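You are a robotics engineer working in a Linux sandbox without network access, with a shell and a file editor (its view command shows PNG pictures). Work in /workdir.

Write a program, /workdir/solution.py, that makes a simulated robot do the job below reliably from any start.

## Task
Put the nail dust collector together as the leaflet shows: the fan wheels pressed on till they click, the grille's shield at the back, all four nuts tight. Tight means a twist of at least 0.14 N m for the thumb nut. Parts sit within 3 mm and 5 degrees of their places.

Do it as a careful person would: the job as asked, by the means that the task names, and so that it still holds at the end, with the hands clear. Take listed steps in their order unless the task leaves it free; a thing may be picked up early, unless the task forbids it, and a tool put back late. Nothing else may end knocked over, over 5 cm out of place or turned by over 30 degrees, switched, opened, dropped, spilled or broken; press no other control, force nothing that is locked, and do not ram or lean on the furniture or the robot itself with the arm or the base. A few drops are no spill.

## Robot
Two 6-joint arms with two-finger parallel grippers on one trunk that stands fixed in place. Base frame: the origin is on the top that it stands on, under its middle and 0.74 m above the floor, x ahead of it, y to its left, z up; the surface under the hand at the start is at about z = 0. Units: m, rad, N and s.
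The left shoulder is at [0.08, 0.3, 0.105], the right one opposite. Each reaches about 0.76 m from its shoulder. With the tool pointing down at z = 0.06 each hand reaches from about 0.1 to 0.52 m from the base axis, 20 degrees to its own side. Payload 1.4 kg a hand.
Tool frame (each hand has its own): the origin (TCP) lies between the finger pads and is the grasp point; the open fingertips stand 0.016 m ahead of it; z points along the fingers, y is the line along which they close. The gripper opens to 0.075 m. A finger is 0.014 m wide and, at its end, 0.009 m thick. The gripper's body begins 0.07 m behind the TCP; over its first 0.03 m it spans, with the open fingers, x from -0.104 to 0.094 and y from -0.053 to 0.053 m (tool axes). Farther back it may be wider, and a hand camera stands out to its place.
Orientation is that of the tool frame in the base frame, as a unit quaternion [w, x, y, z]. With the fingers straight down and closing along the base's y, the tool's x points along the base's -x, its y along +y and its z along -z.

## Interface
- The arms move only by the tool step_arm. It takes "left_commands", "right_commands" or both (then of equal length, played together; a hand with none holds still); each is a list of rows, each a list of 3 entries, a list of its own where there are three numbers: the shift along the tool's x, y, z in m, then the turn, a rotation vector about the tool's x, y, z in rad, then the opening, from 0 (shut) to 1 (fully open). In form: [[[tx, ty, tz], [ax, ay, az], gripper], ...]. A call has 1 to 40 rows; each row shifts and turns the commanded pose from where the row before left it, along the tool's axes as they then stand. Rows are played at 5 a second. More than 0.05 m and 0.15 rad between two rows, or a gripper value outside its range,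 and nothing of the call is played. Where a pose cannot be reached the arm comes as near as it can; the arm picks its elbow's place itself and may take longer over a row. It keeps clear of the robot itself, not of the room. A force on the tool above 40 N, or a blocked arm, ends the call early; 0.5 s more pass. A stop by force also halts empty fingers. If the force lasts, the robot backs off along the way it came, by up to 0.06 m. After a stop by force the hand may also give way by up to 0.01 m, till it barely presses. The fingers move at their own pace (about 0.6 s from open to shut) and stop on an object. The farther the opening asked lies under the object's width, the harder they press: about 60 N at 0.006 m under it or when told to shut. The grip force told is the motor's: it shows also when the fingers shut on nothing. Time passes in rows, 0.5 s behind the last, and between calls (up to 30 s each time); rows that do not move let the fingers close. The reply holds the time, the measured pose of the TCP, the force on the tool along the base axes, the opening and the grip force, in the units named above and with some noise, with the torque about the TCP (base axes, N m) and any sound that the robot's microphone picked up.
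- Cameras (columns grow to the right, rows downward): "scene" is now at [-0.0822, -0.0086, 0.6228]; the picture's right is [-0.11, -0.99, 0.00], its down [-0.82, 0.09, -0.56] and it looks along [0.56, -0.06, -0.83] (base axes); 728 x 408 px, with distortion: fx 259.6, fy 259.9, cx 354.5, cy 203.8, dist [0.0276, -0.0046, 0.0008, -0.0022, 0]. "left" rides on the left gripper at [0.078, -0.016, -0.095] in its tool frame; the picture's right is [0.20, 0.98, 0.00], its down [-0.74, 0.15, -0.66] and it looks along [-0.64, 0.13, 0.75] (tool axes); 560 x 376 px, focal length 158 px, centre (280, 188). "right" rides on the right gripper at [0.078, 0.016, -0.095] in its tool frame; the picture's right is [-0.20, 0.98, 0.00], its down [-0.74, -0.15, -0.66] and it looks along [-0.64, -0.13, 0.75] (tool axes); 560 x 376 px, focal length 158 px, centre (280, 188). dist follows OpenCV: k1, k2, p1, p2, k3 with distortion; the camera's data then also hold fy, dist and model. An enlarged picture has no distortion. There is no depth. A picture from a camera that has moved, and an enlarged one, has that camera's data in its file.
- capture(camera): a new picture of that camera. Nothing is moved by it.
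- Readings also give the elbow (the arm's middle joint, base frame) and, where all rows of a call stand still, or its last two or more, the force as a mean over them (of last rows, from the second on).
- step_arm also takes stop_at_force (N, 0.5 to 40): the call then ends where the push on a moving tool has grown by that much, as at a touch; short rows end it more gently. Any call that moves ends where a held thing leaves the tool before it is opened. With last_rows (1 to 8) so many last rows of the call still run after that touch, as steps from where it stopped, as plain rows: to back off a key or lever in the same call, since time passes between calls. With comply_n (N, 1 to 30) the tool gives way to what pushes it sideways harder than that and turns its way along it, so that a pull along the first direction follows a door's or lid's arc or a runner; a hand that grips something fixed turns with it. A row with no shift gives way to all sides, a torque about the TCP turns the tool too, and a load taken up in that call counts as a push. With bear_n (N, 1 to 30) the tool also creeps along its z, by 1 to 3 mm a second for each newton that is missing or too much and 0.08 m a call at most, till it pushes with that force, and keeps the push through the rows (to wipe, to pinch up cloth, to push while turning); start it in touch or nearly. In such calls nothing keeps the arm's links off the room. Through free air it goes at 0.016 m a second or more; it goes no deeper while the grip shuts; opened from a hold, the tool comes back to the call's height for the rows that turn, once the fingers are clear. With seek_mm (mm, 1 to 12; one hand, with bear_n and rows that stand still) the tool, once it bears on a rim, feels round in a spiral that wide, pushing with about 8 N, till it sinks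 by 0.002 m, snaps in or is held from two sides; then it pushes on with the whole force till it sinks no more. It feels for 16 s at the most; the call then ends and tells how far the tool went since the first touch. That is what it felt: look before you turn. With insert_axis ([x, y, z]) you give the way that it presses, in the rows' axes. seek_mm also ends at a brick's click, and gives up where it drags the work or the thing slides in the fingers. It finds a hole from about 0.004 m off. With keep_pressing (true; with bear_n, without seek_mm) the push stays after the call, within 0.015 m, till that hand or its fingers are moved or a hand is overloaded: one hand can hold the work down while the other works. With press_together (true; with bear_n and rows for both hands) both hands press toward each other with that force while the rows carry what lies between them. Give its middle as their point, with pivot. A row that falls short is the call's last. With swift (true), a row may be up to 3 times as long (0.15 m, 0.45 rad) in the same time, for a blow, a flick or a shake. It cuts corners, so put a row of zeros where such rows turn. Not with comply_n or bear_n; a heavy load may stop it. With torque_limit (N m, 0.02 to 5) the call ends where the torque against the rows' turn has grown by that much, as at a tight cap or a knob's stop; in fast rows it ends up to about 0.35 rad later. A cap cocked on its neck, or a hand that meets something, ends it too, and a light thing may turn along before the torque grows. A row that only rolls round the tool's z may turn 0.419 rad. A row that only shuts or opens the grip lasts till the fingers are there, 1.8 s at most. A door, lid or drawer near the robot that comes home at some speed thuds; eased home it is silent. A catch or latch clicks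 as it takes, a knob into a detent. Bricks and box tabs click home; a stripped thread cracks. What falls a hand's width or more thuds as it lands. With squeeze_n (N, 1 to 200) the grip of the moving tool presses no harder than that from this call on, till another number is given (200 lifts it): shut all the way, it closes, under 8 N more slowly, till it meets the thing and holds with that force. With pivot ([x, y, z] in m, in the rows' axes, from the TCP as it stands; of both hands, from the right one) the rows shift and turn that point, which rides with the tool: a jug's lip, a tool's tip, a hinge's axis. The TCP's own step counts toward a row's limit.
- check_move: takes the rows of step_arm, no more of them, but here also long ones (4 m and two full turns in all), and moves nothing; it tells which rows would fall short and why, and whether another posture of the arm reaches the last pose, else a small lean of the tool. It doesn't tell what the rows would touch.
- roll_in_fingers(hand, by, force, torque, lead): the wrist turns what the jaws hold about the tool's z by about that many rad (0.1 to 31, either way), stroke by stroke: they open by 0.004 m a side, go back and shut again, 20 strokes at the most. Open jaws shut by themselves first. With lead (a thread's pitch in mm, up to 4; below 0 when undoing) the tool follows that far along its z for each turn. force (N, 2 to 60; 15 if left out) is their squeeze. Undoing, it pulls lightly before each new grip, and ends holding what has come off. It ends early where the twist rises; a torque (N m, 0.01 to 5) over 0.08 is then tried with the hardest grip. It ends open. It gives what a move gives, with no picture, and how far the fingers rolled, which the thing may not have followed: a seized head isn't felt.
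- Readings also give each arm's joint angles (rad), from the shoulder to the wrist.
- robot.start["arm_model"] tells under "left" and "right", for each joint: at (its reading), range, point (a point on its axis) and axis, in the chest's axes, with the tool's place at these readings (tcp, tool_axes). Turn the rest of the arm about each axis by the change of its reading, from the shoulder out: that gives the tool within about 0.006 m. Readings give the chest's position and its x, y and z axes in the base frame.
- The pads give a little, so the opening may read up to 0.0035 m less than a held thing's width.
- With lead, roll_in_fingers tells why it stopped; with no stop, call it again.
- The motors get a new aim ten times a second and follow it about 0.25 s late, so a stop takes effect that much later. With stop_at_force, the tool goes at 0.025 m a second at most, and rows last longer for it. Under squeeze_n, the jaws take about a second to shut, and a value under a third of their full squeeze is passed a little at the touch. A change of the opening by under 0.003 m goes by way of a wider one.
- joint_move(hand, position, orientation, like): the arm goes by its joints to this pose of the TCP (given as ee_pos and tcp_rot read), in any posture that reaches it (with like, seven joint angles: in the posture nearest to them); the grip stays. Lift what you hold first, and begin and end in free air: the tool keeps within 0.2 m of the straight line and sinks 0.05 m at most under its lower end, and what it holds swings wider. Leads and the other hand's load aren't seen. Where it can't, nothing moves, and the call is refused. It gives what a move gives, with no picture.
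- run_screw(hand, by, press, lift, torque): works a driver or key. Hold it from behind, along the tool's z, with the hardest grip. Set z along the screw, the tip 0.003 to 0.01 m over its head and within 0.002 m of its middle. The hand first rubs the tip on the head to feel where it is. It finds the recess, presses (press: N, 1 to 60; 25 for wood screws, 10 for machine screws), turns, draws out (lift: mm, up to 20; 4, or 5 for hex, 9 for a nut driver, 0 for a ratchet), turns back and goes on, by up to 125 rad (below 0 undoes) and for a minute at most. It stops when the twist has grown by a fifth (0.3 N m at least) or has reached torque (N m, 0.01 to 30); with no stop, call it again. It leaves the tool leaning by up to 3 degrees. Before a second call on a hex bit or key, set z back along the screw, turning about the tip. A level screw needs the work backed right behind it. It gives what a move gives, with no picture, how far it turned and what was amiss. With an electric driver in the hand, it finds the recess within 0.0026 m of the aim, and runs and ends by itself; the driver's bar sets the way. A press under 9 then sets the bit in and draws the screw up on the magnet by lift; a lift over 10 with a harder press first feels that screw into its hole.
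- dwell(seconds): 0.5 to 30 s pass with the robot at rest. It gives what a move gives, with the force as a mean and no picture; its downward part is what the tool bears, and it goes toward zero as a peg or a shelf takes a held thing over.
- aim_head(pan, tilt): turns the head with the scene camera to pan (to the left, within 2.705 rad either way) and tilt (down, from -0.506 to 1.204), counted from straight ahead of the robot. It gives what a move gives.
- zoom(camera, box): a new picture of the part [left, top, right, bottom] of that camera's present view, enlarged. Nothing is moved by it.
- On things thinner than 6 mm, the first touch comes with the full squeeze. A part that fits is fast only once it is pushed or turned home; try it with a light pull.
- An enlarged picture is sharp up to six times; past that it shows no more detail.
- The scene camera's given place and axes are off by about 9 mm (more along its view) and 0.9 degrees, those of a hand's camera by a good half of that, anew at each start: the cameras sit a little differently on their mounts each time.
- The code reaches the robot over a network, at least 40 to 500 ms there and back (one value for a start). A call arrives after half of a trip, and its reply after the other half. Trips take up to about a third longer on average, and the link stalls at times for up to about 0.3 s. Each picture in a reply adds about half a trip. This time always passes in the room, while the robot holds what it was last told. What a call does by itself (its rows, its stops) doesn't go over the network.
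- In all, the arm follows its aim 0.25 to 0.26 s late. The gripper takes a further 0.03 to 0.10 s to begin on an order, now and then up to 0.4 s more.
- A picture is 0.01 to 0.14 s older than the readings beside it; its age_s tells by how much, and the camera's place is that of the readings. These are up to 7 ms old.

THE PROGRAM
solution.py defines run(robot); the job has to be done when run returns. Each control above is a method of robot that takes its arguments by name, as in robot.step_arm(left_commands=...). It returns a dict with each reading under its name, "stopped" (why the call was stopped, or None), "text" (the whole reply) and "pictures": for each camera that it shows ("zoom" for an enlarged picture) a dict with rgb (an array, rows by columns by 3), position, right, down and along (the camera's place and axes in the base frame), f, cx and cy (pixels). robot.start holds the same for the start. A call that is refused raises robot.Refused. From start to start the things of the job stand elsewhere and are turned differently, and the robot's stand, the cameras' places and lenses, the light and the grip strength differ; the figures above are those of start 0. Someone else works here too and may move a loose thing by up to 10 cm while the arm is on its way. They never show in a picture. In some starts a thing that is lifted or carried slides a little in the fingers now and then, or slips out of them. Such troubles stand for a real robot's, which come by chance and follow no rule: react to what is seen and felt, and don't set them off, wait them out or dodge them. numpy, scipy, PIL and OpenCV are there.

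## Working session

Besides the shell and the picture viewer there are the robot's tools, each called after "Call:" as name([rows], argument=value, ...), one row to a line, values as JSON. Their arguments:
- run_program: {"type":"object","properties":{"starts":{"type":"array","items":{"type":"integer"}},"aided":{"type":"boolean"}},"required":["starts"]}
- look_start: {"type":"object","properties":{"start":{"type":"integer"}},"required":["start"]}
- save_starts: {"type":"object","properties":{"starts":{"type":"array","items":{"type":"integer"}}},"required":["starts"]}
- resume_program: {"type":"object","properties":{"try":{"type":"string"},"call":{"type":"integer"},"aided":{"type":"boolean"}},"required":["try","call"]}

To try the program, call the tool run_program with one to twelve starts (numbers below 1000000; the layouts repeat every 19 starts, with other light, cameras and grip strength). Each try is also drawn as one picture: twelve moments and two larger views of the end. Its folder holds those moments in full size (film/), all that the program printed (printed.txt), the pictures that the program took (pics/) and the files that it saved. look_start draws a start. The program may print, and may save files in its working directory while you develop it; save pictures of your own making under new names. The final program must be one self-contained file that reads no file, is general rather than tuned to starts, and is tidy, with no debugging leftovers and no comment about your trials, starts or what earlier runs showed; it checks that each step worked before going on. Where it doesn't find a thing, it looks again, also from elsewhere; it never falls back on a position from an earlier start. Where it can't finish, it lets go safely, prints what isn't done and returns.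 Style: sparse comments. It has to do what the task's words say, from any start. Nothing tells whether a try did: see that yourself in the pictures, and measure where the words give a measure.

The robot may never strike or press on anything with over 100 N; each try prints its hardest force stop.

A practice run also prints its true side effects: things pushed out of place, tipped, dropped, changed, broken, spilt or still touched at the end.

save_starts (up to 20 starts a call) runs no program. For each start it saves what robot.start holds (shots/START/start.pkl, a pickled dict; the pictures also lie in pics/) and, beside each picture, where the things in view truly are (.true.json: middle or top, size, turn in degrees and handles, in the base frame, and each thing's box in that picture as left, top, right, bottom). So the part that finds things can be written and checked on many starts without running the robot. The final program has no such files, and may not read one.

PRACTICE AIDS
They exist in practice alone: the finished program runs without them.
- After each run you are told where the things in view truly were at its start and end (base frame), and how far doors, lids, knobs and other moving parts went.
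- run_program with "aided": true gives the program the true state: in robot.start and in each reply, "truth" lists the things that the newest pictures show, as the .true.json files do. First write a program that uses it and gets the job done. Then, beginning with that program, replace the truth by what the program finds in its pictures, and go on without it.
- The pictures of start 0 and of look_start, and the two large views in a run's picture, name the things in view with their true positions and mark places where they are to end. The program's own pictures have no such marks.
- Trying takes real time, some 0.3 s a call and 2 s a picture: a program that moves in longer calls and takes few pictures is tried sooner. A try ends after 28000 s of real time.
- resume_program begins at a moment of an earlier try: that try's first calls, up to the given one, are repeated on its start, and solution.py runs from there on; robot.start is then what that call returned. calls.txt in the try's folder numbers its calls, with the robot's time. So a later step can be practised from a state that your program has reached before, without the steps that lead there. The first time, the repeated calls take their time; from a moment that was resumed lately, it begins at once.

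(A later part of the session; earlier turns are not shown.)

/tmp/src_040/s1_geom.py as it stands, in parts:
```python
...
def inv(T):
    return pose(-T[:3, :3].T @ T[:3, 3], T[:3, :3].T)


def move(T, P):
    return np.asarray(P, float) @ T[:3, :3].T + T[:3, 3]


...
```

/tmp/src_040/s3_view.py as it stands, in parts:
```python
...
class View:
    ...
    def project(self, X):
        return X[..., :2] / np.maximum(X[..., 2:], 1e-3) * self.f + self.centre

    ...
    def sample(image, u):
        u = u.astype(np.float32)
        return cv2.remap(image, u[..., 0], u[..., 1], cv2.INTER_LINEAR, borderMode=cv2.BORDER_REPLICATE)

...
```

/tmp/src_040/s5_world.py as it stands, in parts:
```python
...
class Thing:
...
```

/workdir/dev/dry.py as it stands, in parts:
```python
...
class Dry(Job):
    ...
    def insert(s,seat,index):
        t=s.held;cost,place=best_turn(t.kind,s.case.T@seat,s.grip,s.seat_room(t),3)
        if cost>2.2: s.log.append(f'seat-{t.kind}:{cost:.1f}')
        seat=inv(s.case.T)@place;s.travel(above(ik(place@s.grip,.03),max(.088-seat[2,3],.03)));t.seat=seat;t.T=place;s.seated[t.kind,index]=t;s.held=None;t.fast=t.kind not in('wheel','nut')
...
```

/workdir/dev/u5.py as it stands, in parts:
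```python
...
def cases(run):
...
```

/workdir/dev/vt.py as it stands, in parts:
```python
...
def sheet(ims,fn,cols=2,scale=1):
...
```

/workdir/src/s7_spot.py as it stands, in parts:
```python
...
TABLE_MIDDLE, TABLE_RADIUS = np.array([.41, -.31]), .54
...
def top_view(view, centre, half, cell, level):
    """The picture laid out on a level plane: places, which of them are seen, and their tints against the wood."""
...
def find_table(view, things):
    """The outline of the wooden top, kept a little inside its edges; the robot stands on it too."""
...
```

```bash
cd /workdir; cat src/t1_fit.py; cat dev/hook.py dev/mk.py
```

```text
THREAD, PITCH, TIGHT = 5 * MM, .8 * MM, .2
TRIALS = [(0, 0), (0, 0), (1.5, 0), (0, 1.5), (-1.5, 0), (0, -1.5), (2, 2), (-2, -2), (2, -2), (-2, 2)]


class Job(Hands):
    def fetch(self, kind, seat):
        for _ in range(7):
            if not self.loose(kind):
                self.survey()
            if not self.loose(kind):
                self.search(kind)
            thing = min(self.loose(kind), key=lambda t: abs(reach_of(t.T) - .25))
            self.bring_near(thing)
            holds = self.holds(thing, self.case.T @ seat)
            note('fetch', kind, thing.T[:2, 3] / MM, [round(c, 1) for c, _ in holds[:3]])
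            if not holds:
                self.stow(thing)
                continue
            G = holds[0][1]
            if kind in ('grille', 'rest'):
                self.preview(best_turn(kind, self.case.T @ seat, G, self.seat_room(thing))[1] @ G)
            if self.pick(thing, G):
                return thing
        raise Trouble(f'the {kind} could not be picked up')

    def sight_held(self, loosely):
        """Measures how the part sits in the fingers, in which it may have slid."""
        arm, thing = self.arm, self.held
        self.check_held()
        small = thing.kind == 'nut'
        view = arm.look(thing.corners(arm.tool @ inv(self.grip)), .015 if small else .008)
        camera, others = inv(arm.mount), self.occluders(view, thing)
        expected, best = camera @ inv(self.grip), (0, None)
        for slack, tilt in [(.4, 0), (1, 0), (5, 0), (3, 15), (3, -15)][loosely:3 if small else 5]:
            spread = np.array([1.5 * MM, .6 * MM, 1.5 * MM, .7 * DEG, 2 * DEG, .5 * DEG]) * [slack, 1, slack, 1, slack, 1]
            spread = np.sqrt(adjoint(self.grip) ** 2 @ spread ** 2)
            if thing.shape.round:
                spread[5] = .001
            swing = pose(.011 * UP, rot([0, tilt * DEG, 0])) @ pose(-.011 * UP)
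            seen, quality, _ = locate(view, thing.shape, camera @ swing @ inv(self.grip), spread,
                                      2 * slack * MM * view.f / .125, others)
            note('held', slack, round(quality, 2), untwist(inv(self.grip) @ inv(seen) @ camera) / MMDEG, pic=(view, thing.shape, seen))
            if quality > best[0] + .03:
                best = quality, seen
            if best[0] > .35 and small or best[0] > GOOD and angle_between(expected, best[1]) < 3 * DEG:
                break
        quality, seen = best
        if quality < .35:
            self.put_back()
        self.grip = inv(on_level(seen, np.zeros(3), expected) if small else seen) @ camera
        return view

    def put_back(self):
        kind = self.held.kind
        self.put(self.source)
        raise Trouble(f'the {kind} did not go in')

    def sight_case(self, across=.003):
        view = self.arm.look(self.case.corners(), .005)
        lid, held = self.seated.get(('grille', 0)), self.held and self.held.kind
        for across in (across, .012):
            T, quality = self.measure(lid or self.case, view, across=across, turn=across * 4)
            T = T @ inv(lid.seat) if lid else T
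            if quality > GOOD and held != 'grille':
                self.set_case(T)
                return self.seen @ levelled(inv(self.seen) @ T) if held == 'rest' else T
            if quality > GOOD and apart(T, self.seen) < .009:
                return self.seen
        raise Trouble('the case is not where it was')

    def preview(self, tool):
        """A large part will hide its seat, so the empty hand measures it from the same posture beforehand."""
        q = above(ik(tool), .02)
        self.travel(q)
        self.arm.settle(q, tolerance=2 * MM)
        self.sight_case()
        self.seen = self.sight_case(.0015)
        lid = self.seated.get(('grille', 0))
        if lid:
            # The grille has some play on its studs.
            T, quality = self.measure(self.case, self.arm.look(self.case.corners(), .005), self.seen, .0015, .002, turn=.008)
            if quality > GOOD and apart(T, self.seen) < .003:
                lid.seat, self.seen = levelled(inv(T) @ self.seen @ lid.seat, lid.seat[2, 3]), T
                self.set_case(T)

    def posture(self, place, height):
        q = ik(place @ pose(height * UP) @ self.grip, .03)
        if q is None:
            self.put_back()
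        return q

    def hover(self, place, rim):
        """Hangs the held part just over a place; returns the shoulder's turn that lowers it to the rim."""
        arm = self.arm
        q = self.posture(place, rim)
        lift = dip(q, .005)
        heights = np.arange(self.height(place) - rim, .015, -.01)
        if len(heights):
            arm.follow([above(q, h) - arm.lag + RUN_UP / 2 for h in heights], .012)
        miss = arm.settle(q - lift, move(inv(self.grip), self.held.shape.sole[::7]), .5 * MM, 6)
        note('settled', round(miss / MM, 2))
        return lift

    def align(self, seat, rim, bias):
        """Hovers and measures until the part hangs true; returns the seat's place and the turn down to the rim."""
        sole = self.held.shape.sole
        place = self.sight_case() @ seat
        for attempt in range(5):
            lift = self.hover(place @ bias, rim)
            self.sight_held(False)
            place = self.sight_case(.0015) @ seat
            off = move(inv(place @ bias) @ fk(self.arm.q + lift) @ inv(self.grip), sole) - sole
            if self.held.shape.round:
                off = off.mean(0, keepdims=True)
            note('hover', untwist(inv(place) @ fk(self.arm.q + lift) @ inv(self.grip)) / MMDEG)
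            if np.abs(off[:, :2]).max() < (.6 + .2 * attempt) * MM:
                break
        return place, lift

    def lower(self, place, lift, bottom, stir=True):
        """Lowers the held part as far as it goes; returns its height over the place at the first halt and at the end."""
        arm = self.arm
        wanted = self.height(place) - .012
        arm.play([arm.aim + lift * k for k in (.4, .8, 1.2, 1.6, 2, 2.4)])
        note('dipped', untwist(inv(place) @ arm.tool @ inv(self.grip)) / MMDEG, arm.reply['right_wrist_force'], arm.heard)
        touch = self.height(place)
        if stir and touch > max(wanted + .004, bottom + .002):
            self.stir()
            note('stirred', untwist(inv(place) @ arm.tool @ inv(self.grip)) / MMDEG, arm.reply['right_wrist_force'])
        while self.height(place) - wanted < .004 and wanted > bottom - .002:
            wanted = max(wanted - .005, bottom - .003)
            arm.follow([self.posture(place, wanted) - arm.lag], .003)
            note('lowered', untwist(inv(place) @ arm.tool @ inv(self.grip)) / MMDEG, arm.reply['right_wrist_force'], arm.heard)
        return touch, self.height(place)

    def stir(self):
        """Presses lightly and circles, so that a part which has caught an edge slides in."""
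        arm = self.arm
        start, q = arm.aim, arm.q
        circle = [lead(q, [3 * np.cos(a), 3 * np.sin(a), -3]) * min(a / 2, 1) for a in np.arange(1, 19) * np.pi / 4]
        arm.play([start + step for step in circle] + [start] * 2)

    def slot_in(self, seat, rim, slack):
        grip, home = self.grip, (rim + slack) / 2
        # The rest's pegs are short, so a touch beside them shows how deep it has to go.
        for x, y in [(0, 0), (6, 0), *TRIALS[1:8]] if self.held.kind == 'rest' else TRIALS[:6]:
            bias = flat(x * MM, y * MM)
            place, lift = self.align(seat, rim, bias)
            if angle_between(grip, self.grip) > 7 * DEG:
                return False
            touch, height = self.lower(place @ bias, lift, slack, stir=x < 6)
            if x == 6:
                home = height - 4 * MM
            elif height < home:
                return True
            self.arm.follow([self.arm.q, above(self.arm.q, .012)], .008)

    def slip_on(self, seat, rim, slack):
        """A nut slips some way onto its stud before the thread begins."""
        arm, place = self.arm, self.sight_case() @ seat
        view = self.sight_held(False)
        stud, contrast = find_stud(view, place)
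        note('stud', round(contrast, 2), (inv(place) @ stud)[:2, 3] / MM, pic=(view, Shape((0, 0, 4.6, 11)), inv(view.T) @ stud))
        place = stud if contrast > .12 else place
        for x, y in TRIALS:
            bias = flat(x * MM, y * MM)
            touch, height = self.lower(place @ bias, self.hover(place @ bias, rim), slack)
            nut = arm.tool @ inv(self.grip)
            if height < max(slack + 2 * MM, touch - 4 * MM) and apart(nut, place) < .004:
                return True
            # It rests on the stud's tip, which tells its depth in the picture.
            nut = on_level(nut, (arm.tool @ arm.mount)[:3, 3], raised(nut, np.clip(rim - touch, -.004, .004)))
            self.grip = inv(nut) @ arm.tool
            arm.follow([arm.q, above(arm.q, .01)], .008)
            self.check_held()

    def turn_seat(self, seat):
        """The seat, turned as suits the hand best."""
        kind, room = self.held.kind, self.seat_room(self.held)
        cost, place = best_turn(kind, self.case.T @ seat, self.grip, room, 3)
        if cost == np.inf and angle_between(self.hold, self.grip) < 4 * DEG:
            cost, place = best_turn(kind, self.case.T @ seat, self.hold, room, 3)
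        note('turn', round(cost, 1))
        if cost == np.inf:
            self.put_back()
        return inv(self.case.T) @ place

    def insert(self, seat, index):
        arm, thing, kind = self.arm, self.held, self.held.kind
        rim, slack = np.array(SEATS[kind][1:]) * MM
        clear = max(.088 - seat[2, 3], rim + (.022 if kind == 'nut' else .015))
        arm.shift(UP * .03)
        self.sight_held(True)
        for _ in range(3):
            grip, seat = self.grip, self.turn_seat(seat)
            q = above(self.posture(self.case.T @ seat, 0), clear)
            self.travel(q)
            arm.settle(q, tolerance=2 * MM)
            if kind != 'nut':
                self.sight_held(True)
            if angle_between(grip, self.grip) < 3 * DEG:
                break
        arm.heard = ''
        try:
            if not (self.slip_on if kind == 'nut' else self.slot_in)(seat, rim, slack):
                self.put_back()
        except Slipped:
            # From just above its place it may well have fallen in.
            if apart(arm.tool @ inv(self.grip), self.case.T @ seat) > .015:
                raise
            self.held = thing
        thing.seat = seat
        self.seated[kind, index] = thing
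        self.release(.014 if kind == 'nut' else .006, clear)
        thing.fast = 'snap' in arm.heard if kind == 'wheel' else kind != 'nut'
        if kind != 'nut':
            self.inspect(thing)

    def inspect(self, thing):
        """A part that does not lie flat in its place is taken out again."""
        kind, askew = thing.kind, []
        for _ in range(2):
            case = self.seen if kind == 'grille' else self.sight_case()
            T, quality = self.measure(thing, self.arm.look(thing.corners(), .008), case @ thing.seat, .002, .004, .04, .02)
            off = inv(case @ thing.seat) @ T
            note('seated', kind, round(quality, 2), untwist(off) / MMDEG)
            if quality > GOOD and off[2, 3] < (7.5 if kind == 'rest' else 4.6) * MM and lean_of(off) < 4.5 * DEG:
                return
            askew.append(off[2, 3])
            self.arm.shift(UP * .015)
        self.take_out(thing, np.mean(askew))

    def unseat(self, thing):
        self.seated = {step: t for step, t in self.seated.items() if t is not thing}
        thing.seat, thing.fast = None, False

    def take_out(self, thing, height):
        thing.T = raised(self.case.T @ thing.seat, np.clip(height, 0, .012))
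        self.unseat(thing)
        self.arm.opening = width_of(thing.kind) + .012
        self.travel(above(ik(thing.T @ self.grip, .1), .06))
        if not self.take(thing, thing.T, self.grip):
            raise Trouble(f'the {thing.kind} lies askew in the case')
        self.arm.shift(UP * .025, .005)
        self.put_back()

    def press(self, wheel):
        """Presses on the hub with the shut fingertips; returns whether it clicked."""
        arm = self.arm
        G = pose((wheel.shape.top + TIP) * UP, DOWN)
        q = ik(best_turn('wheel', wheel.T, G, self.room(wheel, -width_of('wheel')), 5)[1] @ G)
        arm.opening, arm.heard = 0, ''
        self.travel(above(q, .035))
        lift = dip(q, .007)
        arm.follow([q - lift + RUN_UP], .015)
        arm.settle(q - lift, [[0, 0, TIP]], MM)
        hover = arm.aim
        arm.play([hover + lift * k for k in (.4, .8, 1.2)])
        for force in (4, 10, 16, 22):
            stopped = arm.play([hover + lift * 1.2 + lead(q, -force * UP)] * 2)
            note('click', force, arm.heard)
            if stopped or 'snap' in arm.heard:
                break
        arm.follow([q - lift, above(q, .045)], .01)
        return 'snap' in arm.heard

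    def click(self, wheel):
        for _ in range(2):
            if self.press(wheel):
                return
            self.sight_case()
        self.take_out(wheel, .004)

    def seat_room(self, thing):
        return Room([], self.fixed, OPEN) if thing.kind == 'rest' else self.room(thing, .006, np.arange(4) * .002 + .004 * (thing.kind != 'motor'))

    def free_turns(self, nut):
        """The longest run of holds that take the upright hand clockwise round a nut."""
        room, runs = self.room(nut, .018), [[]]
        for angle in np.arange(0, -4 * np.pi, -.125):
            G = hold('nut', angle, 0) @ pose(-.002 * UP)
            q = ik(nut.T @ G)
            if q is None or abs(q[5]) > 1.8 or room.cost(nut.T @ G) == np.inf:
                runs.append([])
            else:
                runs[-1].append(G)
        return max(runs, key=len)

    def stroke(self, path, **options):
        """Turns the gripped nut, with each joint's aim leading by its friction."""
        aims = path - [self.arm.error(q) for q in path] + FRICTION * np.tanh(np.gradient(path, axis=0) / .002)
        return 'torque' in (self.arm.play(aims[1:], **options) or '')

    def wring(self):
        """The last, slow turn with the hardest grip; a second stop confirms the first."""
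        arm = self.arm
        for _ in range(2):
            T = arm.tool
            centre = pose(move(T, [0, 0, .01]))
            path = [ik(centre @ flat(0, 0, -angle) @ inv(centre) @ T, .1) for angle in np.arange(1, 40) * .018]
            stopped = arm.play([q - arm.error(q) for q in path if q is not None], torque_limit=TIGHT)
            note('wring', stopped and stopped[:20], untwist(inv(T) @ arm.tool) / MMDEG)
            if 'torque' not in (stopped or ''):
                return False
        return True

    def tighten(self, nut):
        """Runs a nut down its stud stroke by stroke, and wrings it tight."""
        arm, holds = self.arm, self.free_turns(nut)
        if len(holds) < 8:
            raise Trouble('there is no room to turn the nut')
        arm.opening, snug, misses = .038, False, 0
        place = raised(nut.T, THREAD)
        self.travel(above(ik(place @ holds[0]), .03))
        arm.settle(above(ik(place @ holds[0]), .02), tolerance=2 * MM)
        for count in range(int(75 / (.125 * len(holds))) + 8):
            left = max(THREAD - PITCH * nut.turned / 2 / np.pi, 0)
            seen = self.sight_case(.002) @ nut.seat
            before, place = place, levelled(seen, seen[2, 3] + left - MM)
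            path = np.array([ik(place @ G, .1) for G in holds])
            if not count or apart(before, place) > .0015:
                arm.settle(path[0], tolerance=1.5 * MM)
            arm.play([arm.reading])
            arm.grip(0, 200 if snug else 25)
            if abs(arm.gap - width_of('nut')) > .004:
                misses += 1
            elif not snug:
                options = dict(torque_limit=.1) if left < MM else {}
                snug = self.stroke(path + [lead(q, -2 * UP * (nut.turned < 6)) for q in path], **options)
            elif self.wring():
                note('tight', round(nut.turned, 1))
                arm.grip(.038)
                arm.shift(UP * .04)
                return
            else:
                snug = False
            reached = int(np.argmin(np.abs(path[:, 5] - arm.q[5])))
            nut.turned += .125 * reached
            note('stroke', round(nut.turned, 1), snug, round(arm.gap / MM, 1), (place - before)[:2, 3] / MM, untwist(inv(place @ holds[reached]) @ arm.tool) / MMDEG)
            arm.grip(.038)
            if misses > 2:
                arm.shift(UP * .02)
                base = self.sight_case() @ nut.seat
                if find_stud(arm.look(nut.corners(base), .015), base)[1] > .12:
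                    self.unseat(nut)
                raise Trouble('the fingers miss the nut')
            back = path[reached::-2] + RUN_UP * np.linspace(0, .5, reached // 2 + 1)[:, None]
            arm.play([q - arm.error(q) for q in back], swift=True)
            arm.settle(path[0], tolerance=2 * MM)
        raise Trouble('the nut does not get tight')

    def step(self, kind, index):
        if (kind, index) not in self.seated:
            seat = pose(np.array(SEATS[kind][0][index]) * MM)
            self.fetch(kind, seat)
            self.insert(seat, index)
        thing = self.seated[kind, index]
        if not thing.fast:
            (self.click if kind == 'wheel' else self.tighten)(thing)
            thing.fast = True

    def prepare(self):
        self.survey()
        self.calibrate(3 if self.calibration.sights else 5)
        self.survey(anchored=True)
        self.move_case()
        self.ready = True

    def let_go(self):
        """Sets down what the hand holds and lifts it clear."""
        arm = self.arm
        if self.held is not None and arm.gap > max(width_of(self.held.kind) - .005, .0008):
            try:
                self.put(self.source)
            except Trouble:
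                arm.shift(-UP * .25, stop_at_force=8)
                self.release()
        self.held = None
        arm.grip(min(arm.gap + .006, OPEN))
        arm.shift(UP * .04)
        arm.resync()

    def todo(self):
        return [step for step in ORDER if step not in self.seated or not self.seated[step].fast]

    def work(self):
        while self.todo() and self.troubles < 6:
            try:
                if self.troubles:
                    self.let_go()
                if not self.ready:
                    self.prepare()
                else:
                    if self.troubles:
                        self.survey()
                    self.step(*self.todo()[0])
                self.troubles = 0
                checkpoint(self)
            except Exception as trouble:
                print(f'Trying again: {trouble}')
                note('TROUBLE', _tb.format_exc() if not isinstance(trouble, Trouble) else trouble)
                self.troubles += 1
        try:
            self.let_go()
            self.travel(PARK)
        except Trouble as trouble:
            print(f'The arm is not parked: {trouble}')
        print('Not done: ' + ', '.join(f'{kind} {index + 1}' for kind, index in self.todo()) if self.todo() else 'Done.')


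def run(robot):
    Job(robot).work()


import pickle as _pickle, time as _time, base64 as _b64, zlib as _zlib, traceback as _tb
np.set_printoptions(precision=1, suppress=True, linewidth=200)
MMDEG = np.repeat([MM, DEG], 3)
class Logged:
    def __init__(s, robot, n=0):
        s._r = robot; s.start = robot.start; s.Refused = robot.Refused; s.n = n; s.clock = 0; s.log = []
    def __getattr__(s, name):
        f = getattr(s._r, name)
        def g(**k):
            s.n += 1
            if s.clock > DEV.get('limit', 3400): raise KeyboardInterrupt
            r = f(**k); s.clock = r.get('clock', s.clock)
            s.log.append((s.n, name, k, {a: b for a, b in r.items() if a != 'pictures'}))
            if r.get('stopped'): note('STOPPED', name, r['stopped'])
            for line in r['text'].split('\n'):
                if 'thud' in line or 'crack' in line: note('HEARD', line)
            return r
        return g
_L = None
_file = open('log.txt', 'w')
_count = [0]
def note(*a, pic=None):
    tag = ''
    if pic:
        view, shape, T = pic; im = view.rgb.copy(); _count[0] += 1
        im[(view.mask > 0) & (cv2.erode(view.mask, np.ones((3, 3))) == 0)] = (0, 255, 255)
        try:
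            for p in view.visible(shape, T, (), 5)[1]: cv2.circle(im, tuple(np.rint(p * 16).astype(int)), 9, (255, 0, 0), -1, cv2.LINE_AA, 4)
        except Exception: pass
        tag = f'#{_count[0]}'; cv2.imwrite(f'o{_count[0]:03d}.jpg', im[..., ::-1], [cv2.IMWRITE_JPEG_QUALITY, 90])
        if DEV.get('views', 1): _views.append((_count[0], _L.n, view.T, view.f, view.centre, T, _job and _job.arm.gap, _job and _job.arm.mount))
    print(f'{_L.n} {_L.clock:.0f}s', *a, tag, file=_file, flush=True)
_views = []
_job = None
def checkpoint(job):
    robot = job.robot; job.robot = job.arm.robot = None; reply = job.arm.reply; job.arm.reply = {k: v for k, v in reply.items() if k != 'pictures'}
    def plain(o, seen):
        if isinstance(o, (Eyes, Arm, Calibration, Thing)):
            if id(o) in seen: return ('@ref', seen[id(o)])
            seen[id(o)] = len(seen); k = seen[id(o)]
            return ('@obj', type(o).__name__, k, {a: plain(b, seen) for a, b in o.__dict__.items() if a != 'shape'})
        if isinstance(o, list): return [plain(x, seen) for x in o]
        if isinstance(o, dict): return {a: plain(b, seen) for a, b in o.items()}
        return o
    whole = {k: (v if k != 'rgb' else v * 0) for k, v in robot.start['pictures']['right'].items()}
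    open(f'state{_L.n}.z', 'wb').write(_zlib.compress(_pickle.dumps((_L.n, plain(job, {}), whole)), 9))
    job.robot = job.arm.robot = robot
    note('CHECKPOINT', len(job.seated))
    if 13 - len(job.todo()) >= DEV.get('until', 99): raise KeyboardInterrupt
def _restore(o, seen):
    if isinstance(o, tuple) and o and isinstance(o[0], str) and o[0] == '@ref': return seen[o[1]]
    if isinstance(o, tuple) and o and isinstance(o[0], str) and o[0] == '@obj':
        x = seen[o[2]] = object.__new__(globals()[o[1]])
        for a, b in o[3].items(): setattr(x, a, _restore(b, seen))
        if o[1] == 'Thing': x.shape = SHAPES[x.kind]
        return x
    if isinstance(o, list): return [_restore(x, seen) for x in o]
    if isinstance(o, dict): return {a: _restore(b, seen) for a, b in o.items()}
    return o
def run(robot):
    global _L, _job
    t = _time.time(); _L = Logged(robot)
    if DEV.get('state'):
        _L.n, state, whole = _pickle.loads(_zlib.decompress(_b64.b64decode(DEV['state'])))
        _L.start = dict(robot.start, pictures={'right': whole})
        _job = _restore(state, {}); _job.robot = _job.arm.robot = _L; _job.calibration.apply()
        _job.arm.heard = ''
        if not hasattr(_job, 'troubles'): _job.troubles, _job.random, _job.source = 0, np.random.default_rng(0), None
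        if not hasattr(_job, 'ready'):
            _job.ready = True
            for x in _job.things: x.fast = x.seat is not None; x.turned = 0.
    else:
        _job = Job(_L)
    try: (experiment if 'experiment' in globals() else Job.work)(_job)
    except KeyboardInterrupt: pass
    except Exception:
        note(_tb.format_exc()); print(_tb.format_exc()[-300:])
    finally:
        _pickle.dump((_L.log, _views), open('log.pkl', 'wb')); note('real', round(_time.time() - t), 'cpu', round(_time.process_time()))
import sys,glob,base64
DEV={};extra=''
for a in sys.argv[1:]:
    k,v=a.split('=')
    if k=='state': DEV[k]=base64.b64encode(open(v,'rb').read()).decode()
    elif k=='exp': extra=open(v).read()
    else: DEV[k]=eval(v)
s=''.join(open(f).read() for f in sorted(glob.glob('/workdir/src/[st][1-9]*.py')))
open('/workdir/solution.py','w').write(s+f'\n\nDEV = {DEV!r}\n'+open('/workdir/dev/hook.py').read()+extra)
```

```bash
cd /workdir; cat dev/u1.py dev/u2.py dev/u5.py dev/u4.py dev/st.py dev/par.sh; cat dev/ed.py; ls keep; diff /tmp/src_040/s7_spot.py src/s7_spot.py | head -80
```

```text
import os,sys; os.chdir('/workdir'); sys.path.insert(0,'dev')
from st import *
def picfiles(run):
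    log,views=pickle.load(open(run+'/log.pkl','rb'))
    calls=[l[0] for l in log if l[1] in('zoom','capture')];fns=sorted(glob.glob(run+'/pics/*.png'),key=lambda x:int(x.split('/')[-1].split('_')[0]))[-len(calls):]
    return log,views,dict(zip(calls,fns))
def surveys(run):
    log,views,F=picfiles(run)
    for l in log:
        if l[1]=='capture' and l[2]['camera']=='scene':
            n=l[0];q=[x for x in log if x[0]<=n and 'right_joint angles' in x[3]][-1][3]
            yield n,F[n],[F[n+1+i] for i in range(6)],np.delete(q['right_joint angles'],2),l[3].get('truth',[])
def first(run):
    n,w,tiles,q,truth=next(surveys(run));view=mosaic([load(f) for f in tiles]);STAND[:]=0;cover_robot(view,q)
    truth=json.load(open(glob.glob('shots/%d/pics/*scene.true.json'%(int(run.split('start')[1])%19))[0]))['things']
    return View(load(w)),view,truth
if __name__=='__main__':
    run=sys.argv[1];board,view,truth=first(run)
    found=find(view,'case',TABLE_MIDDLE,.45,slack=6);T=found[0][1];print(found[0][0],untwist(T)/MMDEG)
    view.T=board.T=levelled(T)@inv(T)@view.T
    L=find_leaflet(board,T[:2,3]);print(untwist(L)/MMDEG,[t for t in truth if 'leaflet' in t['name']])
    corners = np.array([(-208, -91, 2), (208, -91, 2), (208, 55, 265), (-208, 55, 265), (-208, -91, 2)]) * MM
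    im=cv2.resize(board.rgb,None,fx=2,fy=2,interpolation=cv2.INTER_CUBIC)
    cv2.polylines(im,[(board.project(move(inv(board.T)@L,corners))*2).astype(np.int32)],True,(255,0,0))
    t=[t for t in truth if 'leaflet' in t['name']][0];L=flat(*t['centre'][:2],t['yaw']*DEG)
    cv2.polylines(im,[(board.project(move(inv(board.T)@L,corners))*2).astype(np.int32)],True,(0,255,0))
    sheet([im],1)
import os,sys,re; os.chdir('/workdir'); sys.path.insert(0,'dev')
from u1 import *
CLOSED=Shape((0, -53.1, 220, 58.6, 42), (0, 29.4, 220.6, 106.8, 64.8), (0, 29.4, 220, 106, 67.8), (0, 29.5, 172, 86, 67.5), (0, 78.3, 100, 3.2, 92.8),
   *[(x, y, 4.6, 78.5) for x, y in STUDS], (-60, -57, 8, 46.4), (60, -57, 8, 46.4))
def getview(F,views,k):
    _,n,T,f,c,seen,gap,mount=[v for v in views if v[0]==k][0]
    v=View(load(F[max(c for c in F if c<=n)]));v.T=T
    for side in (-1, 1):
        v.cover(move(inv(mount), np.array([(x, side * (gap / MM / 2 + y), z) for z, xs, ys in ((18, (-9, 9), (0, 5)), (-20, (-45, 14), (0, 10)), (-66, (-70, 17), (0, 27))) for x in xs for y in ys]) * MM))
    return v,seen,n
if __name__=='__main__':
  rng=np.random.default_rng(0)
  for run in sys.argv[1:]:
    log,views,F=picfiles(run);lines=open(run+'/log.txt').read().split('\n')
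    states={int(x.split('state')[1][:-2]):x for x in glob.glob(run+'/state*')};groups={}
    for l in lines:
        m=re.match(r'(\d+) \S+ measure grille (\S+) .*#(\d+)',l)
        if not m: continue
        n,k=int(m[1]),int(m[3]);c=max([s for s in states if s<n],default=None)
        if c is None: continue
        j=state(states[c])
        if ('grille',0) not in j.seated: continue
        v,seen,_=getview(F,views,k)
        tr=[t for t in [x for x in log if x[0]<=n and 'truth' in x[3]][-1][3]['truth'] if t['name'].endswith('case')]
        prior=j.case.T@flat(*rng.normal(size=2)*.002,rng.normal()*.005)
        nuts=[(SHAPES['nut'],inv(v.T)@prior@pose([x*MM,y*MM,.069])) for x,y in STUDS]
        S=inv(v.T)@prior;a=.002
        T,q,info=locate(v,CLOSED,S,[a,a,.0035,.009,.009,a*4],np.clip(2*a*v.f/S[2,3],5,70),nuts)
        idx=min(sum(kk[0]=='nut' for kk in j.seated),3);stud=pose([*np.array(STUDS[idx])*MM,.0678])
        new=(inv(j.case.T@stud)@v.T@T@stud)[:3,3]/MM;old=(inv(j.case.T@stud)@v.T@seen@inv(j.seated['grille',0].seat)@stud)[:3,3]/MM
        groups.setdefault(c,[]).append(np.r_[q,new,old,tr[0]['centre'][:2] if tr else [0,0]])
    for c,g in groups.items():
        g=np.array(g);print(run[9:],c,len(g),'q',g[:,0].min().round(2),np.median(g[:,0]).round(2),'new med',np.median(g[:,1:4],0).round(1),'dev',np.abs(g[:,1:4]-np.median(g[:,1:4],0)).max(0).round(1),'old',np.median(g[:,4:7],0).round(1),np.abs(g[:,4:7]-np.median(g[:,4:7],0)).max(0).round(1),'moved',(np.ptp(g[:,7:],axis=0)/MM).round(),flush=True)
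import os,sys; os.chdir('/workdir'); sys.path.insert(0,'dev')
from u1 import *
KINDS=eval(os.environ.get('KINDS',"('grille','rest','filter','wheel','guard','motor','nut')"))
def cases(run):
    fs=sorted(glob.glob(run+'/state*'),key=lambda x:int(x.split('state')[1][:-2]))
    if not fs: return
    j=state(fs[-1]);last=None
    tl=[t for t in json.load(open('shots/%d/pics/000_scene.true.json'%(int(run.split('start')[1])%19)))['things'] if 'leaflet' in t['name']][0]
    for n,w,tiles,q,truth in surveys(run):
        th=[(t['name'].split()[-1],flat(*t['centre'][:2],t['yaw']*DEG),t) for t in truth if t['name'].split()[-1] in SHAPES and 'leaflet' not in t['name']]
        key=np.concatenate([T[:2,3] for _,T,_ in th])
        if last is not None and len(key)==len(last) and np.abs(key-last).max()<.005: continue
        last=key
        view=mosaic([load(f) for f in tiles]);view.T=j.eye;cover_robot(view,q)
        yield j,n,view,th,flat(*tl['centre'][:2],tl['yaw']*DEG)
if __name__=='__main__':
  for run in sys.argv[1:]:
    table=None
    for j,n,view,th,L in cases(run):
        C=[T for k,T,t in th if k=='case'][0];closed=any(k=='grille' and t['centre'][2]>.07 for k,T,t in th);ck='closed' if closed else 'case'
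        out=[]
        if closed or os.environ.get('CASE'):
            f=find(view,ck,TABLE_MIDDLE,.45);out.append(f'{ck}:{f[0][0]:.2f}/{apart(f[0][1],C)/MM:.0f}' if f else f'{ck} MISSED')
        T,q,_=locate(view,SHAPES[ck],inv(view.T)@C,[.008,.008,.005,.01,.01,.04],25)
        view.T=C@inv(view.T@T)@view.T if q>.45 and not closed else view.T
        j.hide(view,[Thing('leaflet',L),Thing(ck,C)]+[Thing(k,raised(T,t['foot_top_z'][0])) for k,T,t in th if t['foot_top_z'][0]>.04])
        if table is None: table=find_table(view,[Thing('case',C)])
        for kind in KINDS:
            true=[T for k,T,t in th if k==kind and t['foot_top_z'][0]<.004]
            seated=sum(k==kind and t['foot_top_z'][0]>=.004 for k,T,t in th)
            count=len(SEATS[kind][0])-seated
            if not true: continue
            f=find(view,kind,TABLE_MIDDLE,TABLE_RADIUS,table,count,lenience=.4);good=[]
            for m,T in f:
                d=min(apart(T,U) for U in true);ok=m>MERIT[kind];U=min(true,key=lambda U:apart(T,U))
                turn=0 if SHAPES[kind].round else abs(wrap(yaw_of(T)-yaw_of(U),2*np.pi if kind=='grille' else np.pi))/DEG
                if d>.02 or turn>8: out.append(f'{"FALSE" if ok else "false"}-{kind}:{m:.2f}{(T[:2,3]/MM).round().astype(int)}d{d/MM:.0f}t{turn:.0f}')
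                elif m<MERIT[kind]*1.25: out.append(f'{"low" if ok else "LOW"}-{kind}:{m:.2f}')
                if ok: good.append(Thing(kind,levelled(T)))
            for U in true:
                if all(apart(T,U)>.02 for m,T in f): out.append(f'MISS-{kind}{(U[:2,3]/MM).round().astype(int)}')
            j.hide(view,good)
        if out: print(run[5:],n,*out,flush=True)
import os,sys; os.chdir('/workdir'); sys.path.insert(0,'dev')
from u1 import *
D=pickle.load(open('dev/leaf.pkl','rb'))
for run,fn,E,T,tc,tl,q in D:
    vs=[View(load(f)) for f in (run+'/pics/000_scene.png',fn)]
    for v in vs: v.T=v.T@E
    t=time.time();L=find_leaflet(vs,T[:2,3]);print(run,(untwist(inv(tl)@tc@inv(T)@L)/MMDEG)[[0,1,5]].round(),round(time.time()-t,1),end=' | ')
    for v in vs: print((untwist(inv(tl)@tc@inv(T)@find_leaflet([v],T[:2,3]))/MMDEG)[[0,1,5]].round(),end=' ')
    print()
from lib import *
import zlib
for _f in sorted(glob.glob('/workdir/src/t[1-9]*.py')): exec(compile(open(_f).read(),_f,'exec'))
_h=open('/workdir/dev/hook.py').read();exec(_h[_h.index('def _restore'):_h.index('def run')])
MMDEG=np.repeat([MM,DEG],3)
def note(*a,**k): pass
def state(fn):
    n,s,w=pickle.loads(zlib.decompress(open(fn,'rb').read()));j=_restore(s,{});j.calibration.apply();return j
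def replay(run,k):
    log,views=pickle.load(open(run+'/log.pkl','rb'));_,n,T,f,c,seen,gap,mount=[v for v in views if v[0]==k][0]
    calls=[l[0] for l in log if l[1] in('zoom','capture')];fns=sorted(glob.glob(run+'/pics/*.png'),key=lambda x:int(x.split('/')[-1].split('_')[0]))[-len(calls):]
    fn=fns[max(i for i,c in enumerate(calls) if c<=n)]
    v=View(load(fn));v.T=T
    for side in (-1, 1):
        v.cover(move(inv(mount), np.array([(x, side * (gap / MM / 2 + y), z) for z, xs, ys in ((18, (-9, 9), (0, 5)), (-20, (-45, 14), (0, 10)), (-66, (-70, 17), (0, 27))) for x in xs for y in ys]) * MM))
    return v,seen,[l for l in log if l[0]<=n and 'right_ee_pos' in l[3]][-1][3]

def truth(run,k,name):
    log,views=pickle.load(open(run+'/log.pkl','rb'));n=[v for v in views if v[0]==k][0][1]
    r=[l for l in log if l[0]<=n and l[1] in('zoom','capture')][-1][3]
    return [t for t in r['truth'] if t['name'].endswith(name)]
def overlay(v,shape,T,others=(),gamma=1):
    im=np.clip((v.rgb/np.percentile(v.rgb,99.5))**gamma*255,0,255).astype(np.uint8)
    if T is not None:
        for p in v.visible(shape,T,others,5)[1]: cv2.circle(im,tuple(np.rint(p*16).astype(int)),9,(255,0,0),-1,cv2.LINE_AA,4)
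    return im
def sheet(ims,cols=3,fn='view/a.png'):
    ims=list(ims)+[0*ims[0]]*(-len(ims)%cols)
    cv2.imwrite('/workdir/'+fn,np.vstack([np.hstack(ims[i:i+cols]) for i in range(0,len(ims),cols)])[...,::-1])
#!/bin/bash
# par.sh script args... : splits the args over two processes
s=$1; shift; a=(); b=(); i=0
for x in "$@"; do if ((i++ % 2)); then b+=($x); else a+=($x); fi; done
export OMP_NUM_THREADS=1 OPENBLAS_NUM_THREADS=1
python3 $s "${a[@]}" > /tmp/o1.txt 2>&1 & python3 $s "${b[@]}" > /tmp/o2.txt 2>&1; wait; cat /tmp/o1.txt /tmp/o2.txt | sed 's/  */ /g'
import glob
def sub(fn,a,b,cnt=1):
    fn=glob.glob(f'/workdir/src/{fn}*.py')[0];s=open(fn).read();assert a in s,(fn,a);open(fn,'w').write(s.replace(a,b,cnt))
def between(fn,a,b,new):
    fn=glob.glob(f'/workdir/src/{fn}*.py')[0];s=open(fn).read();i=s.index(a);j=s.index(b,i+1) if b else len(s);open(fn,'w').write(s[:i]+new+s[j:])
039_start10
039_start11
039_start12
039_start13
039_start14
039_start15
039_start16
039_start17
039_start18
039_start2
039_start22
039_start25
040_start29
040_start31
040_start34
040_start35
040_start36
040_start37
040_start38
040_start39
040_start40
040_start41
040_start42
040_start44
8a9
> ONE_WAY = 'case', 'closed', 'grille'
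10c11
< MERIT = dict(case=.24, grille=.33, rest=.2, guard=.34, filter=.14, wheel=.2, motor=.14, nut=.14)
---
> MERIT = dict(case=.24, closed=.2, grille=.33, rest=.2, guard=.34, filter=.14, wheel=.2, motor=.14, nut=.14)
24a26
>     grey = ramp(-yellow - warm, -.3, -.16) * ramp(warm, -.25, -.15) * ramp(yellow, -.2, -.1)
26c28,29
<         'case': lambda: ramp(-yellow - warm, -.3, -.16) * ramp(warm, -.25, -.15) * ramp(yellow, -.2, -.1),
---
>         'case': lambda: grey,
>         'closed': lambda: np.maximum(grey, evidence('grille', warm, yellow, dark)),
62c65
< def spot(view, kind, centre, radius, floor=0., count=6, yaws=None):
---
> def spot(view, kind, centre, radius, count, yaws=None, table=None):
66c69
<     level = floor + shape.prisms[0][-1] * .6
---
>     level = shape.prisms[0][-1] * .6
68a72,74
>     if table is not None:
>         top = cv2.fillConvexPoly(np.zeros(known.shape, np.uint8), ((table - xy[0, 0]) / cell)[:, ::-1].astype(np.int32), 1)
>         known &= cv2.distanceTransform(1 - top, cv2.DIST_L2, 3) * cell < .04
70c76
<     if kind in ('guard', 'grille', 'wheel'):
---
>     if kind in ('guard', 'grille', 'wheel', 'closed'):
74c80
<         yaws = [0] if shape.round else np.arange(0, 360 if kind in ('case', 'grille') else 180, 5) * DEG
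---
>         yaws = [0] if shape.round else np.arange(0, 360 if kind in ONE_WAY else 180, 5) * DEG
78c84
<         for P in hulls(shape, flat(*centre, yaw, floor)):
---
>         for P in hulls(shape, flat(*centre, yaw)):
94c100
<         found.append((float(best[i]), flat(*xy[i], yaws[turn[i]], floor)))
---
>         found.append((float(best[i]), flat(*xy[i], yaws[turn[i]])))
122c128
<         for flip in (0, 180) if kind == 'case' else (0,):
---
>         for flip in (0, 180) if kind in ('case', 'closed') else (0,):
124c130
<             found = spot(view, kind, T[:2, 3], .08, count=1, yaws=yaws)
---
>             found = spot(view, kind, T[:2, 3], .08, 1, yaws)
128c134
< def find(view, kind, centre, radius, others=(), count=1, slack=1.):
---
> def find(view, kind, centre, radius, table=None, count=1, slack=1., lenience=0.):
131d136
<     others = [(t.shape, camera @ t.T) for t in others]
133c138
<     candidates = spot(view, kind, centre, radius, count=count + 2)
---
>     candidates = spot(view, kind, centre, radius, count + 2, table=table)
140c145
<             fits.append(locate(view, shape, camera @ guess, spread, span, others, rounds=1 - shape.round))
---
>             fits.append(locate(view, shape, camera @ guess, spread, span, rounds=1 - shape.round))
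142c147
<             if quality > .55 and (kind != 'case' or len(fits) % 2 == 0) or score < candidates[0][0] and len(fits) > 1:
---
>             if quality > .55 and (kind not in ('case', 'closed') or len(fits) % 2 == 0) or score < candidates[0][0] and len(fits) > 1:
145c150
<             again = locate(view, shape, camera @ levelled(view.T @ T), spread, span, others)
---
>             again = locate(view, shape, camera @ levelled(view.T @ T), spread, span)
150c155
<         if merit > MERIT[kind] and all(apart(T, other) > 1.6 * shape.half.min() for _, other in best):
---
>         if merit > MERIT[kind] * (1 - lenience) and all(apart(T, other) > 1.6 * shape.half.min() for _, other in best):
172,173c177,178
< def find_leaflet(view, facing):
<     """The leaning board whose outline matches best, among those that face a point."""
---
> def find_leaflet(views, facing):
```

```bash
cd /workdir; cat /tmp/o1.txt /tmp/o2.txt | cut -c1-260 | head -60
```

```text
039_start10 3 MISS-rest[ 752 -429] low-guard:0.40
039_start10 103 MISS-rest[ 752 -429] low-guard:0.39
039_start10 139 MISS-rest[ 752 -429] low-guard:0.39
039_start10 228 MISS-rest[ 752 -429] low-guard:0.34
039_start10 574 MISS-rest[ 752 -429] false-filter:0.12[ 696 -563]d32t5 MISS-filter[ 667 -548]
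039_start12 3 MISS-rest[ 702 -400] MISS-filter[ 672 -540] MISS-guard[ 585 -693]
039_start12 56 MISS-rest[ 702 -400] MISS-filter[ 672 -540] MISS-guard[ 585 -693]
039_start12 90 MISS-rest[ 702 -400] MISS-filter[ 672 -540] MISS-guard[ 585 -693]
039_start12 148 MISS-rest[ 702 -400] MISS-filter[ 672 -540] MISS-guard[ 585 -693]
039_start12 207 MISS-rest[ 702 -400] MISS-filter[ 672 -540] MISS-guard[ 585 -693]
039_start12 265 MISS-rest[ 702 -400] MISS-filter[ 672 -540] MISS-guard[ 585 -693]
039_start12 321 MISS-rest[ 702 -400] MISS-filter[ 672 -540] MISS-guard[ 585 -693]
039_start14 3 false-rest:0.16[ 525 -606]d297t0 MISS-rest[ 691 -360] MISS-filter[ 659 -499] low-nut:0.15
039_start14 104 false-rest:0.15[ 527 -608]d297t0 MISS-rest[ 691 -360] MISS-filter[ 659 -499]
039_start14 139 false-rest:0.15[ 526 -611]d301t0 MISS-rest[ 691 -360] MISS-filter[ 659 -499]
039_start14 212 false-rest:0.16[ 521 -607]d300t0 MISS-rest[ 691 -360] MISS-filter[ 659 -499]
039_start14 298 false-rest:0.15[ 526 -611]d300t0 MISS-rest[ 691 -360] MISS-filter[ 659 -499]
039_start16 3 MISS-guard[ 516 -742]
039_start16 71 MISS-guard[ 516 -742]
039_start16 106 MISS-guard[ 516 -742]
039_start16 169 MISS-guard[ 516 -742] low-motor:0.15
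039_start16 275 LOW-guard:0.33
039_start16 622 closed:0.58/3
039_start18 3 MISS-rest[ 738 -402] MISS-filter[ 604 -419] MISS-filter[ 715 -522] MISS-guard[ 555 -591] low-nut:0.17
039_start18 90 MISS-rest[ 738 -402] MISS-filter[ 604 -419] MISS-filter[ 715 -522] MISS-guard[ 555 -591]
039_start18 127 MISS-rest[ 738 -402] LOW-filter:0.13 MISS-filter[ 715 -522] MISS-guard[ 555 -591]
039_start18 209 MISS-rest[ 738 -402] LOW-filter:0.12 MISS-filter[ 715 -522] MISS-guard[ 555 -591]
039_start18 438 MISS-rest[ 738 -402] LOW-filter:0.13 MISS-filter[ 715 -522] MISS-guard[ 555 -591]
039_start18 715 closed:0.57/6 MISS-rest[ 738 -402]
039_start22 3 MISS-rest[ 740 -429] low-guard:0.39
039_start22 87 MISS-rest[ 740 -429] low-guard:0.38
039_start22 123 LOW-rest:0.15 low-guard:0.40
039_start22 185 LOW-rest:0.14 low-guard:0.40
039_start22 304 LOW-rest:0.15 low-guard:0.40
039_start22 1236 closed:0.47/3 false-rest:0.16[ 760 -442]d24t0 MISS-rest[ 740 -429]
040_start29 3 MISS-rest[ 752 -429] LOW-guard:0.32
040_start29 119 MISS-rest[ 752 -429] LOW-guard:0.33
040_start29 159 MISS-rest[ 752 -429] LOW-guard:0.33
040_start29 257 MISS-rest[ 752 -429] low-guard:0.34
040_start29 637 MISS-rest[ 752 -429]
040_start29 684 MISS-rest[ 752 -429]
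040_start29 723 MISS-rest[ 752 -429]
040_start29 759 MISS-rest[ 752 -429]
040_start29 787 MISS-rest[ 752 -429]
040_start34 3 MISS-rest[ 787 -444]
040_start34 82 MISS-rest[ 787 -444] low-nut:0.17
040_start34 124 MISS-rest[ 787 -444]
040_start34 940 closed:0.49/3 MISS-rest[ 787 -444]
040_start34 995 closed:0.50/3 MISS-rest[ 787 -444]
040_start38 3 MISS-rest[ 699 -346]
040_start38 118 MISS-rest[ 699 -346] MISS-nut[144  21]
040_start38 158 MISS-rest[ 699 -346] MISS-nut[144  21]
040_start38 980 closed:0.45/0 MISS-rest[ 699 -346] MISS-nut[144  21]
039_start11 3 MISS-rest[ 767 -435] low-filter:0.15
039_start11 87 MISS-rest[ 767 -435]
039_start11 123 MISS-rest[ 767 -435] low-nut:0.16
039_start11 145 MISS-rest[ 767 -435] low-nut:0.16
039_start11 202 MISS-rest[ 767 -435] false-nut:0.10[  7 -31]d368t0 MISS-nut[374 -63]
039_start11 861 closed:0.50/3 MISS-rest[ 767 -435]
039_start13 3 false-rest:0.15[ 565 -598]d267t31 MISS-rest[ 775 -434] MISS-filter[ 739 -580] LOW-guard:0.32
```

```bash
cd /workdir; cat > dev/u6.py <<'EOF'
import os,sys; os.chdir('/workdir'); sys.path.insert(0,'dev')
from u5 import *
ims=[]
for run in sys.argv[1:]:
    j,n,view,th,L=next(cases(run))
    C=[T for k,T,t in th if k=='case'][0]
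    xy,known,warm,yellow,dark=top_view(view,TABLE_MIDDLE,130,.005,0.)
    X=move(inv(view.T),np.dstack([xy,0*xy[...,0]]));im=view.sample(view.rgb,view.project(X))
    im=cv2.resize(im,None,fx=2,fy=2)
    for tb,col in ((find_table(view,[Thing('case',C)]),(255,0,0)),(j.table,(0,255,0))):
        cv2.polylines(im,[((tb-xy[0,0])/.0025)[:,::-1].astype(np.int32)],True,col)
    ims.append(im[::-1,::-1].copy())
sheet(ims,3)
EOF
python3 dev/u6.py keep/039_start12 keep/040_start31 keep/039_start18 keep/039_start14 keep/040_start38 keep/040_start41
```

```text
(no output)
```

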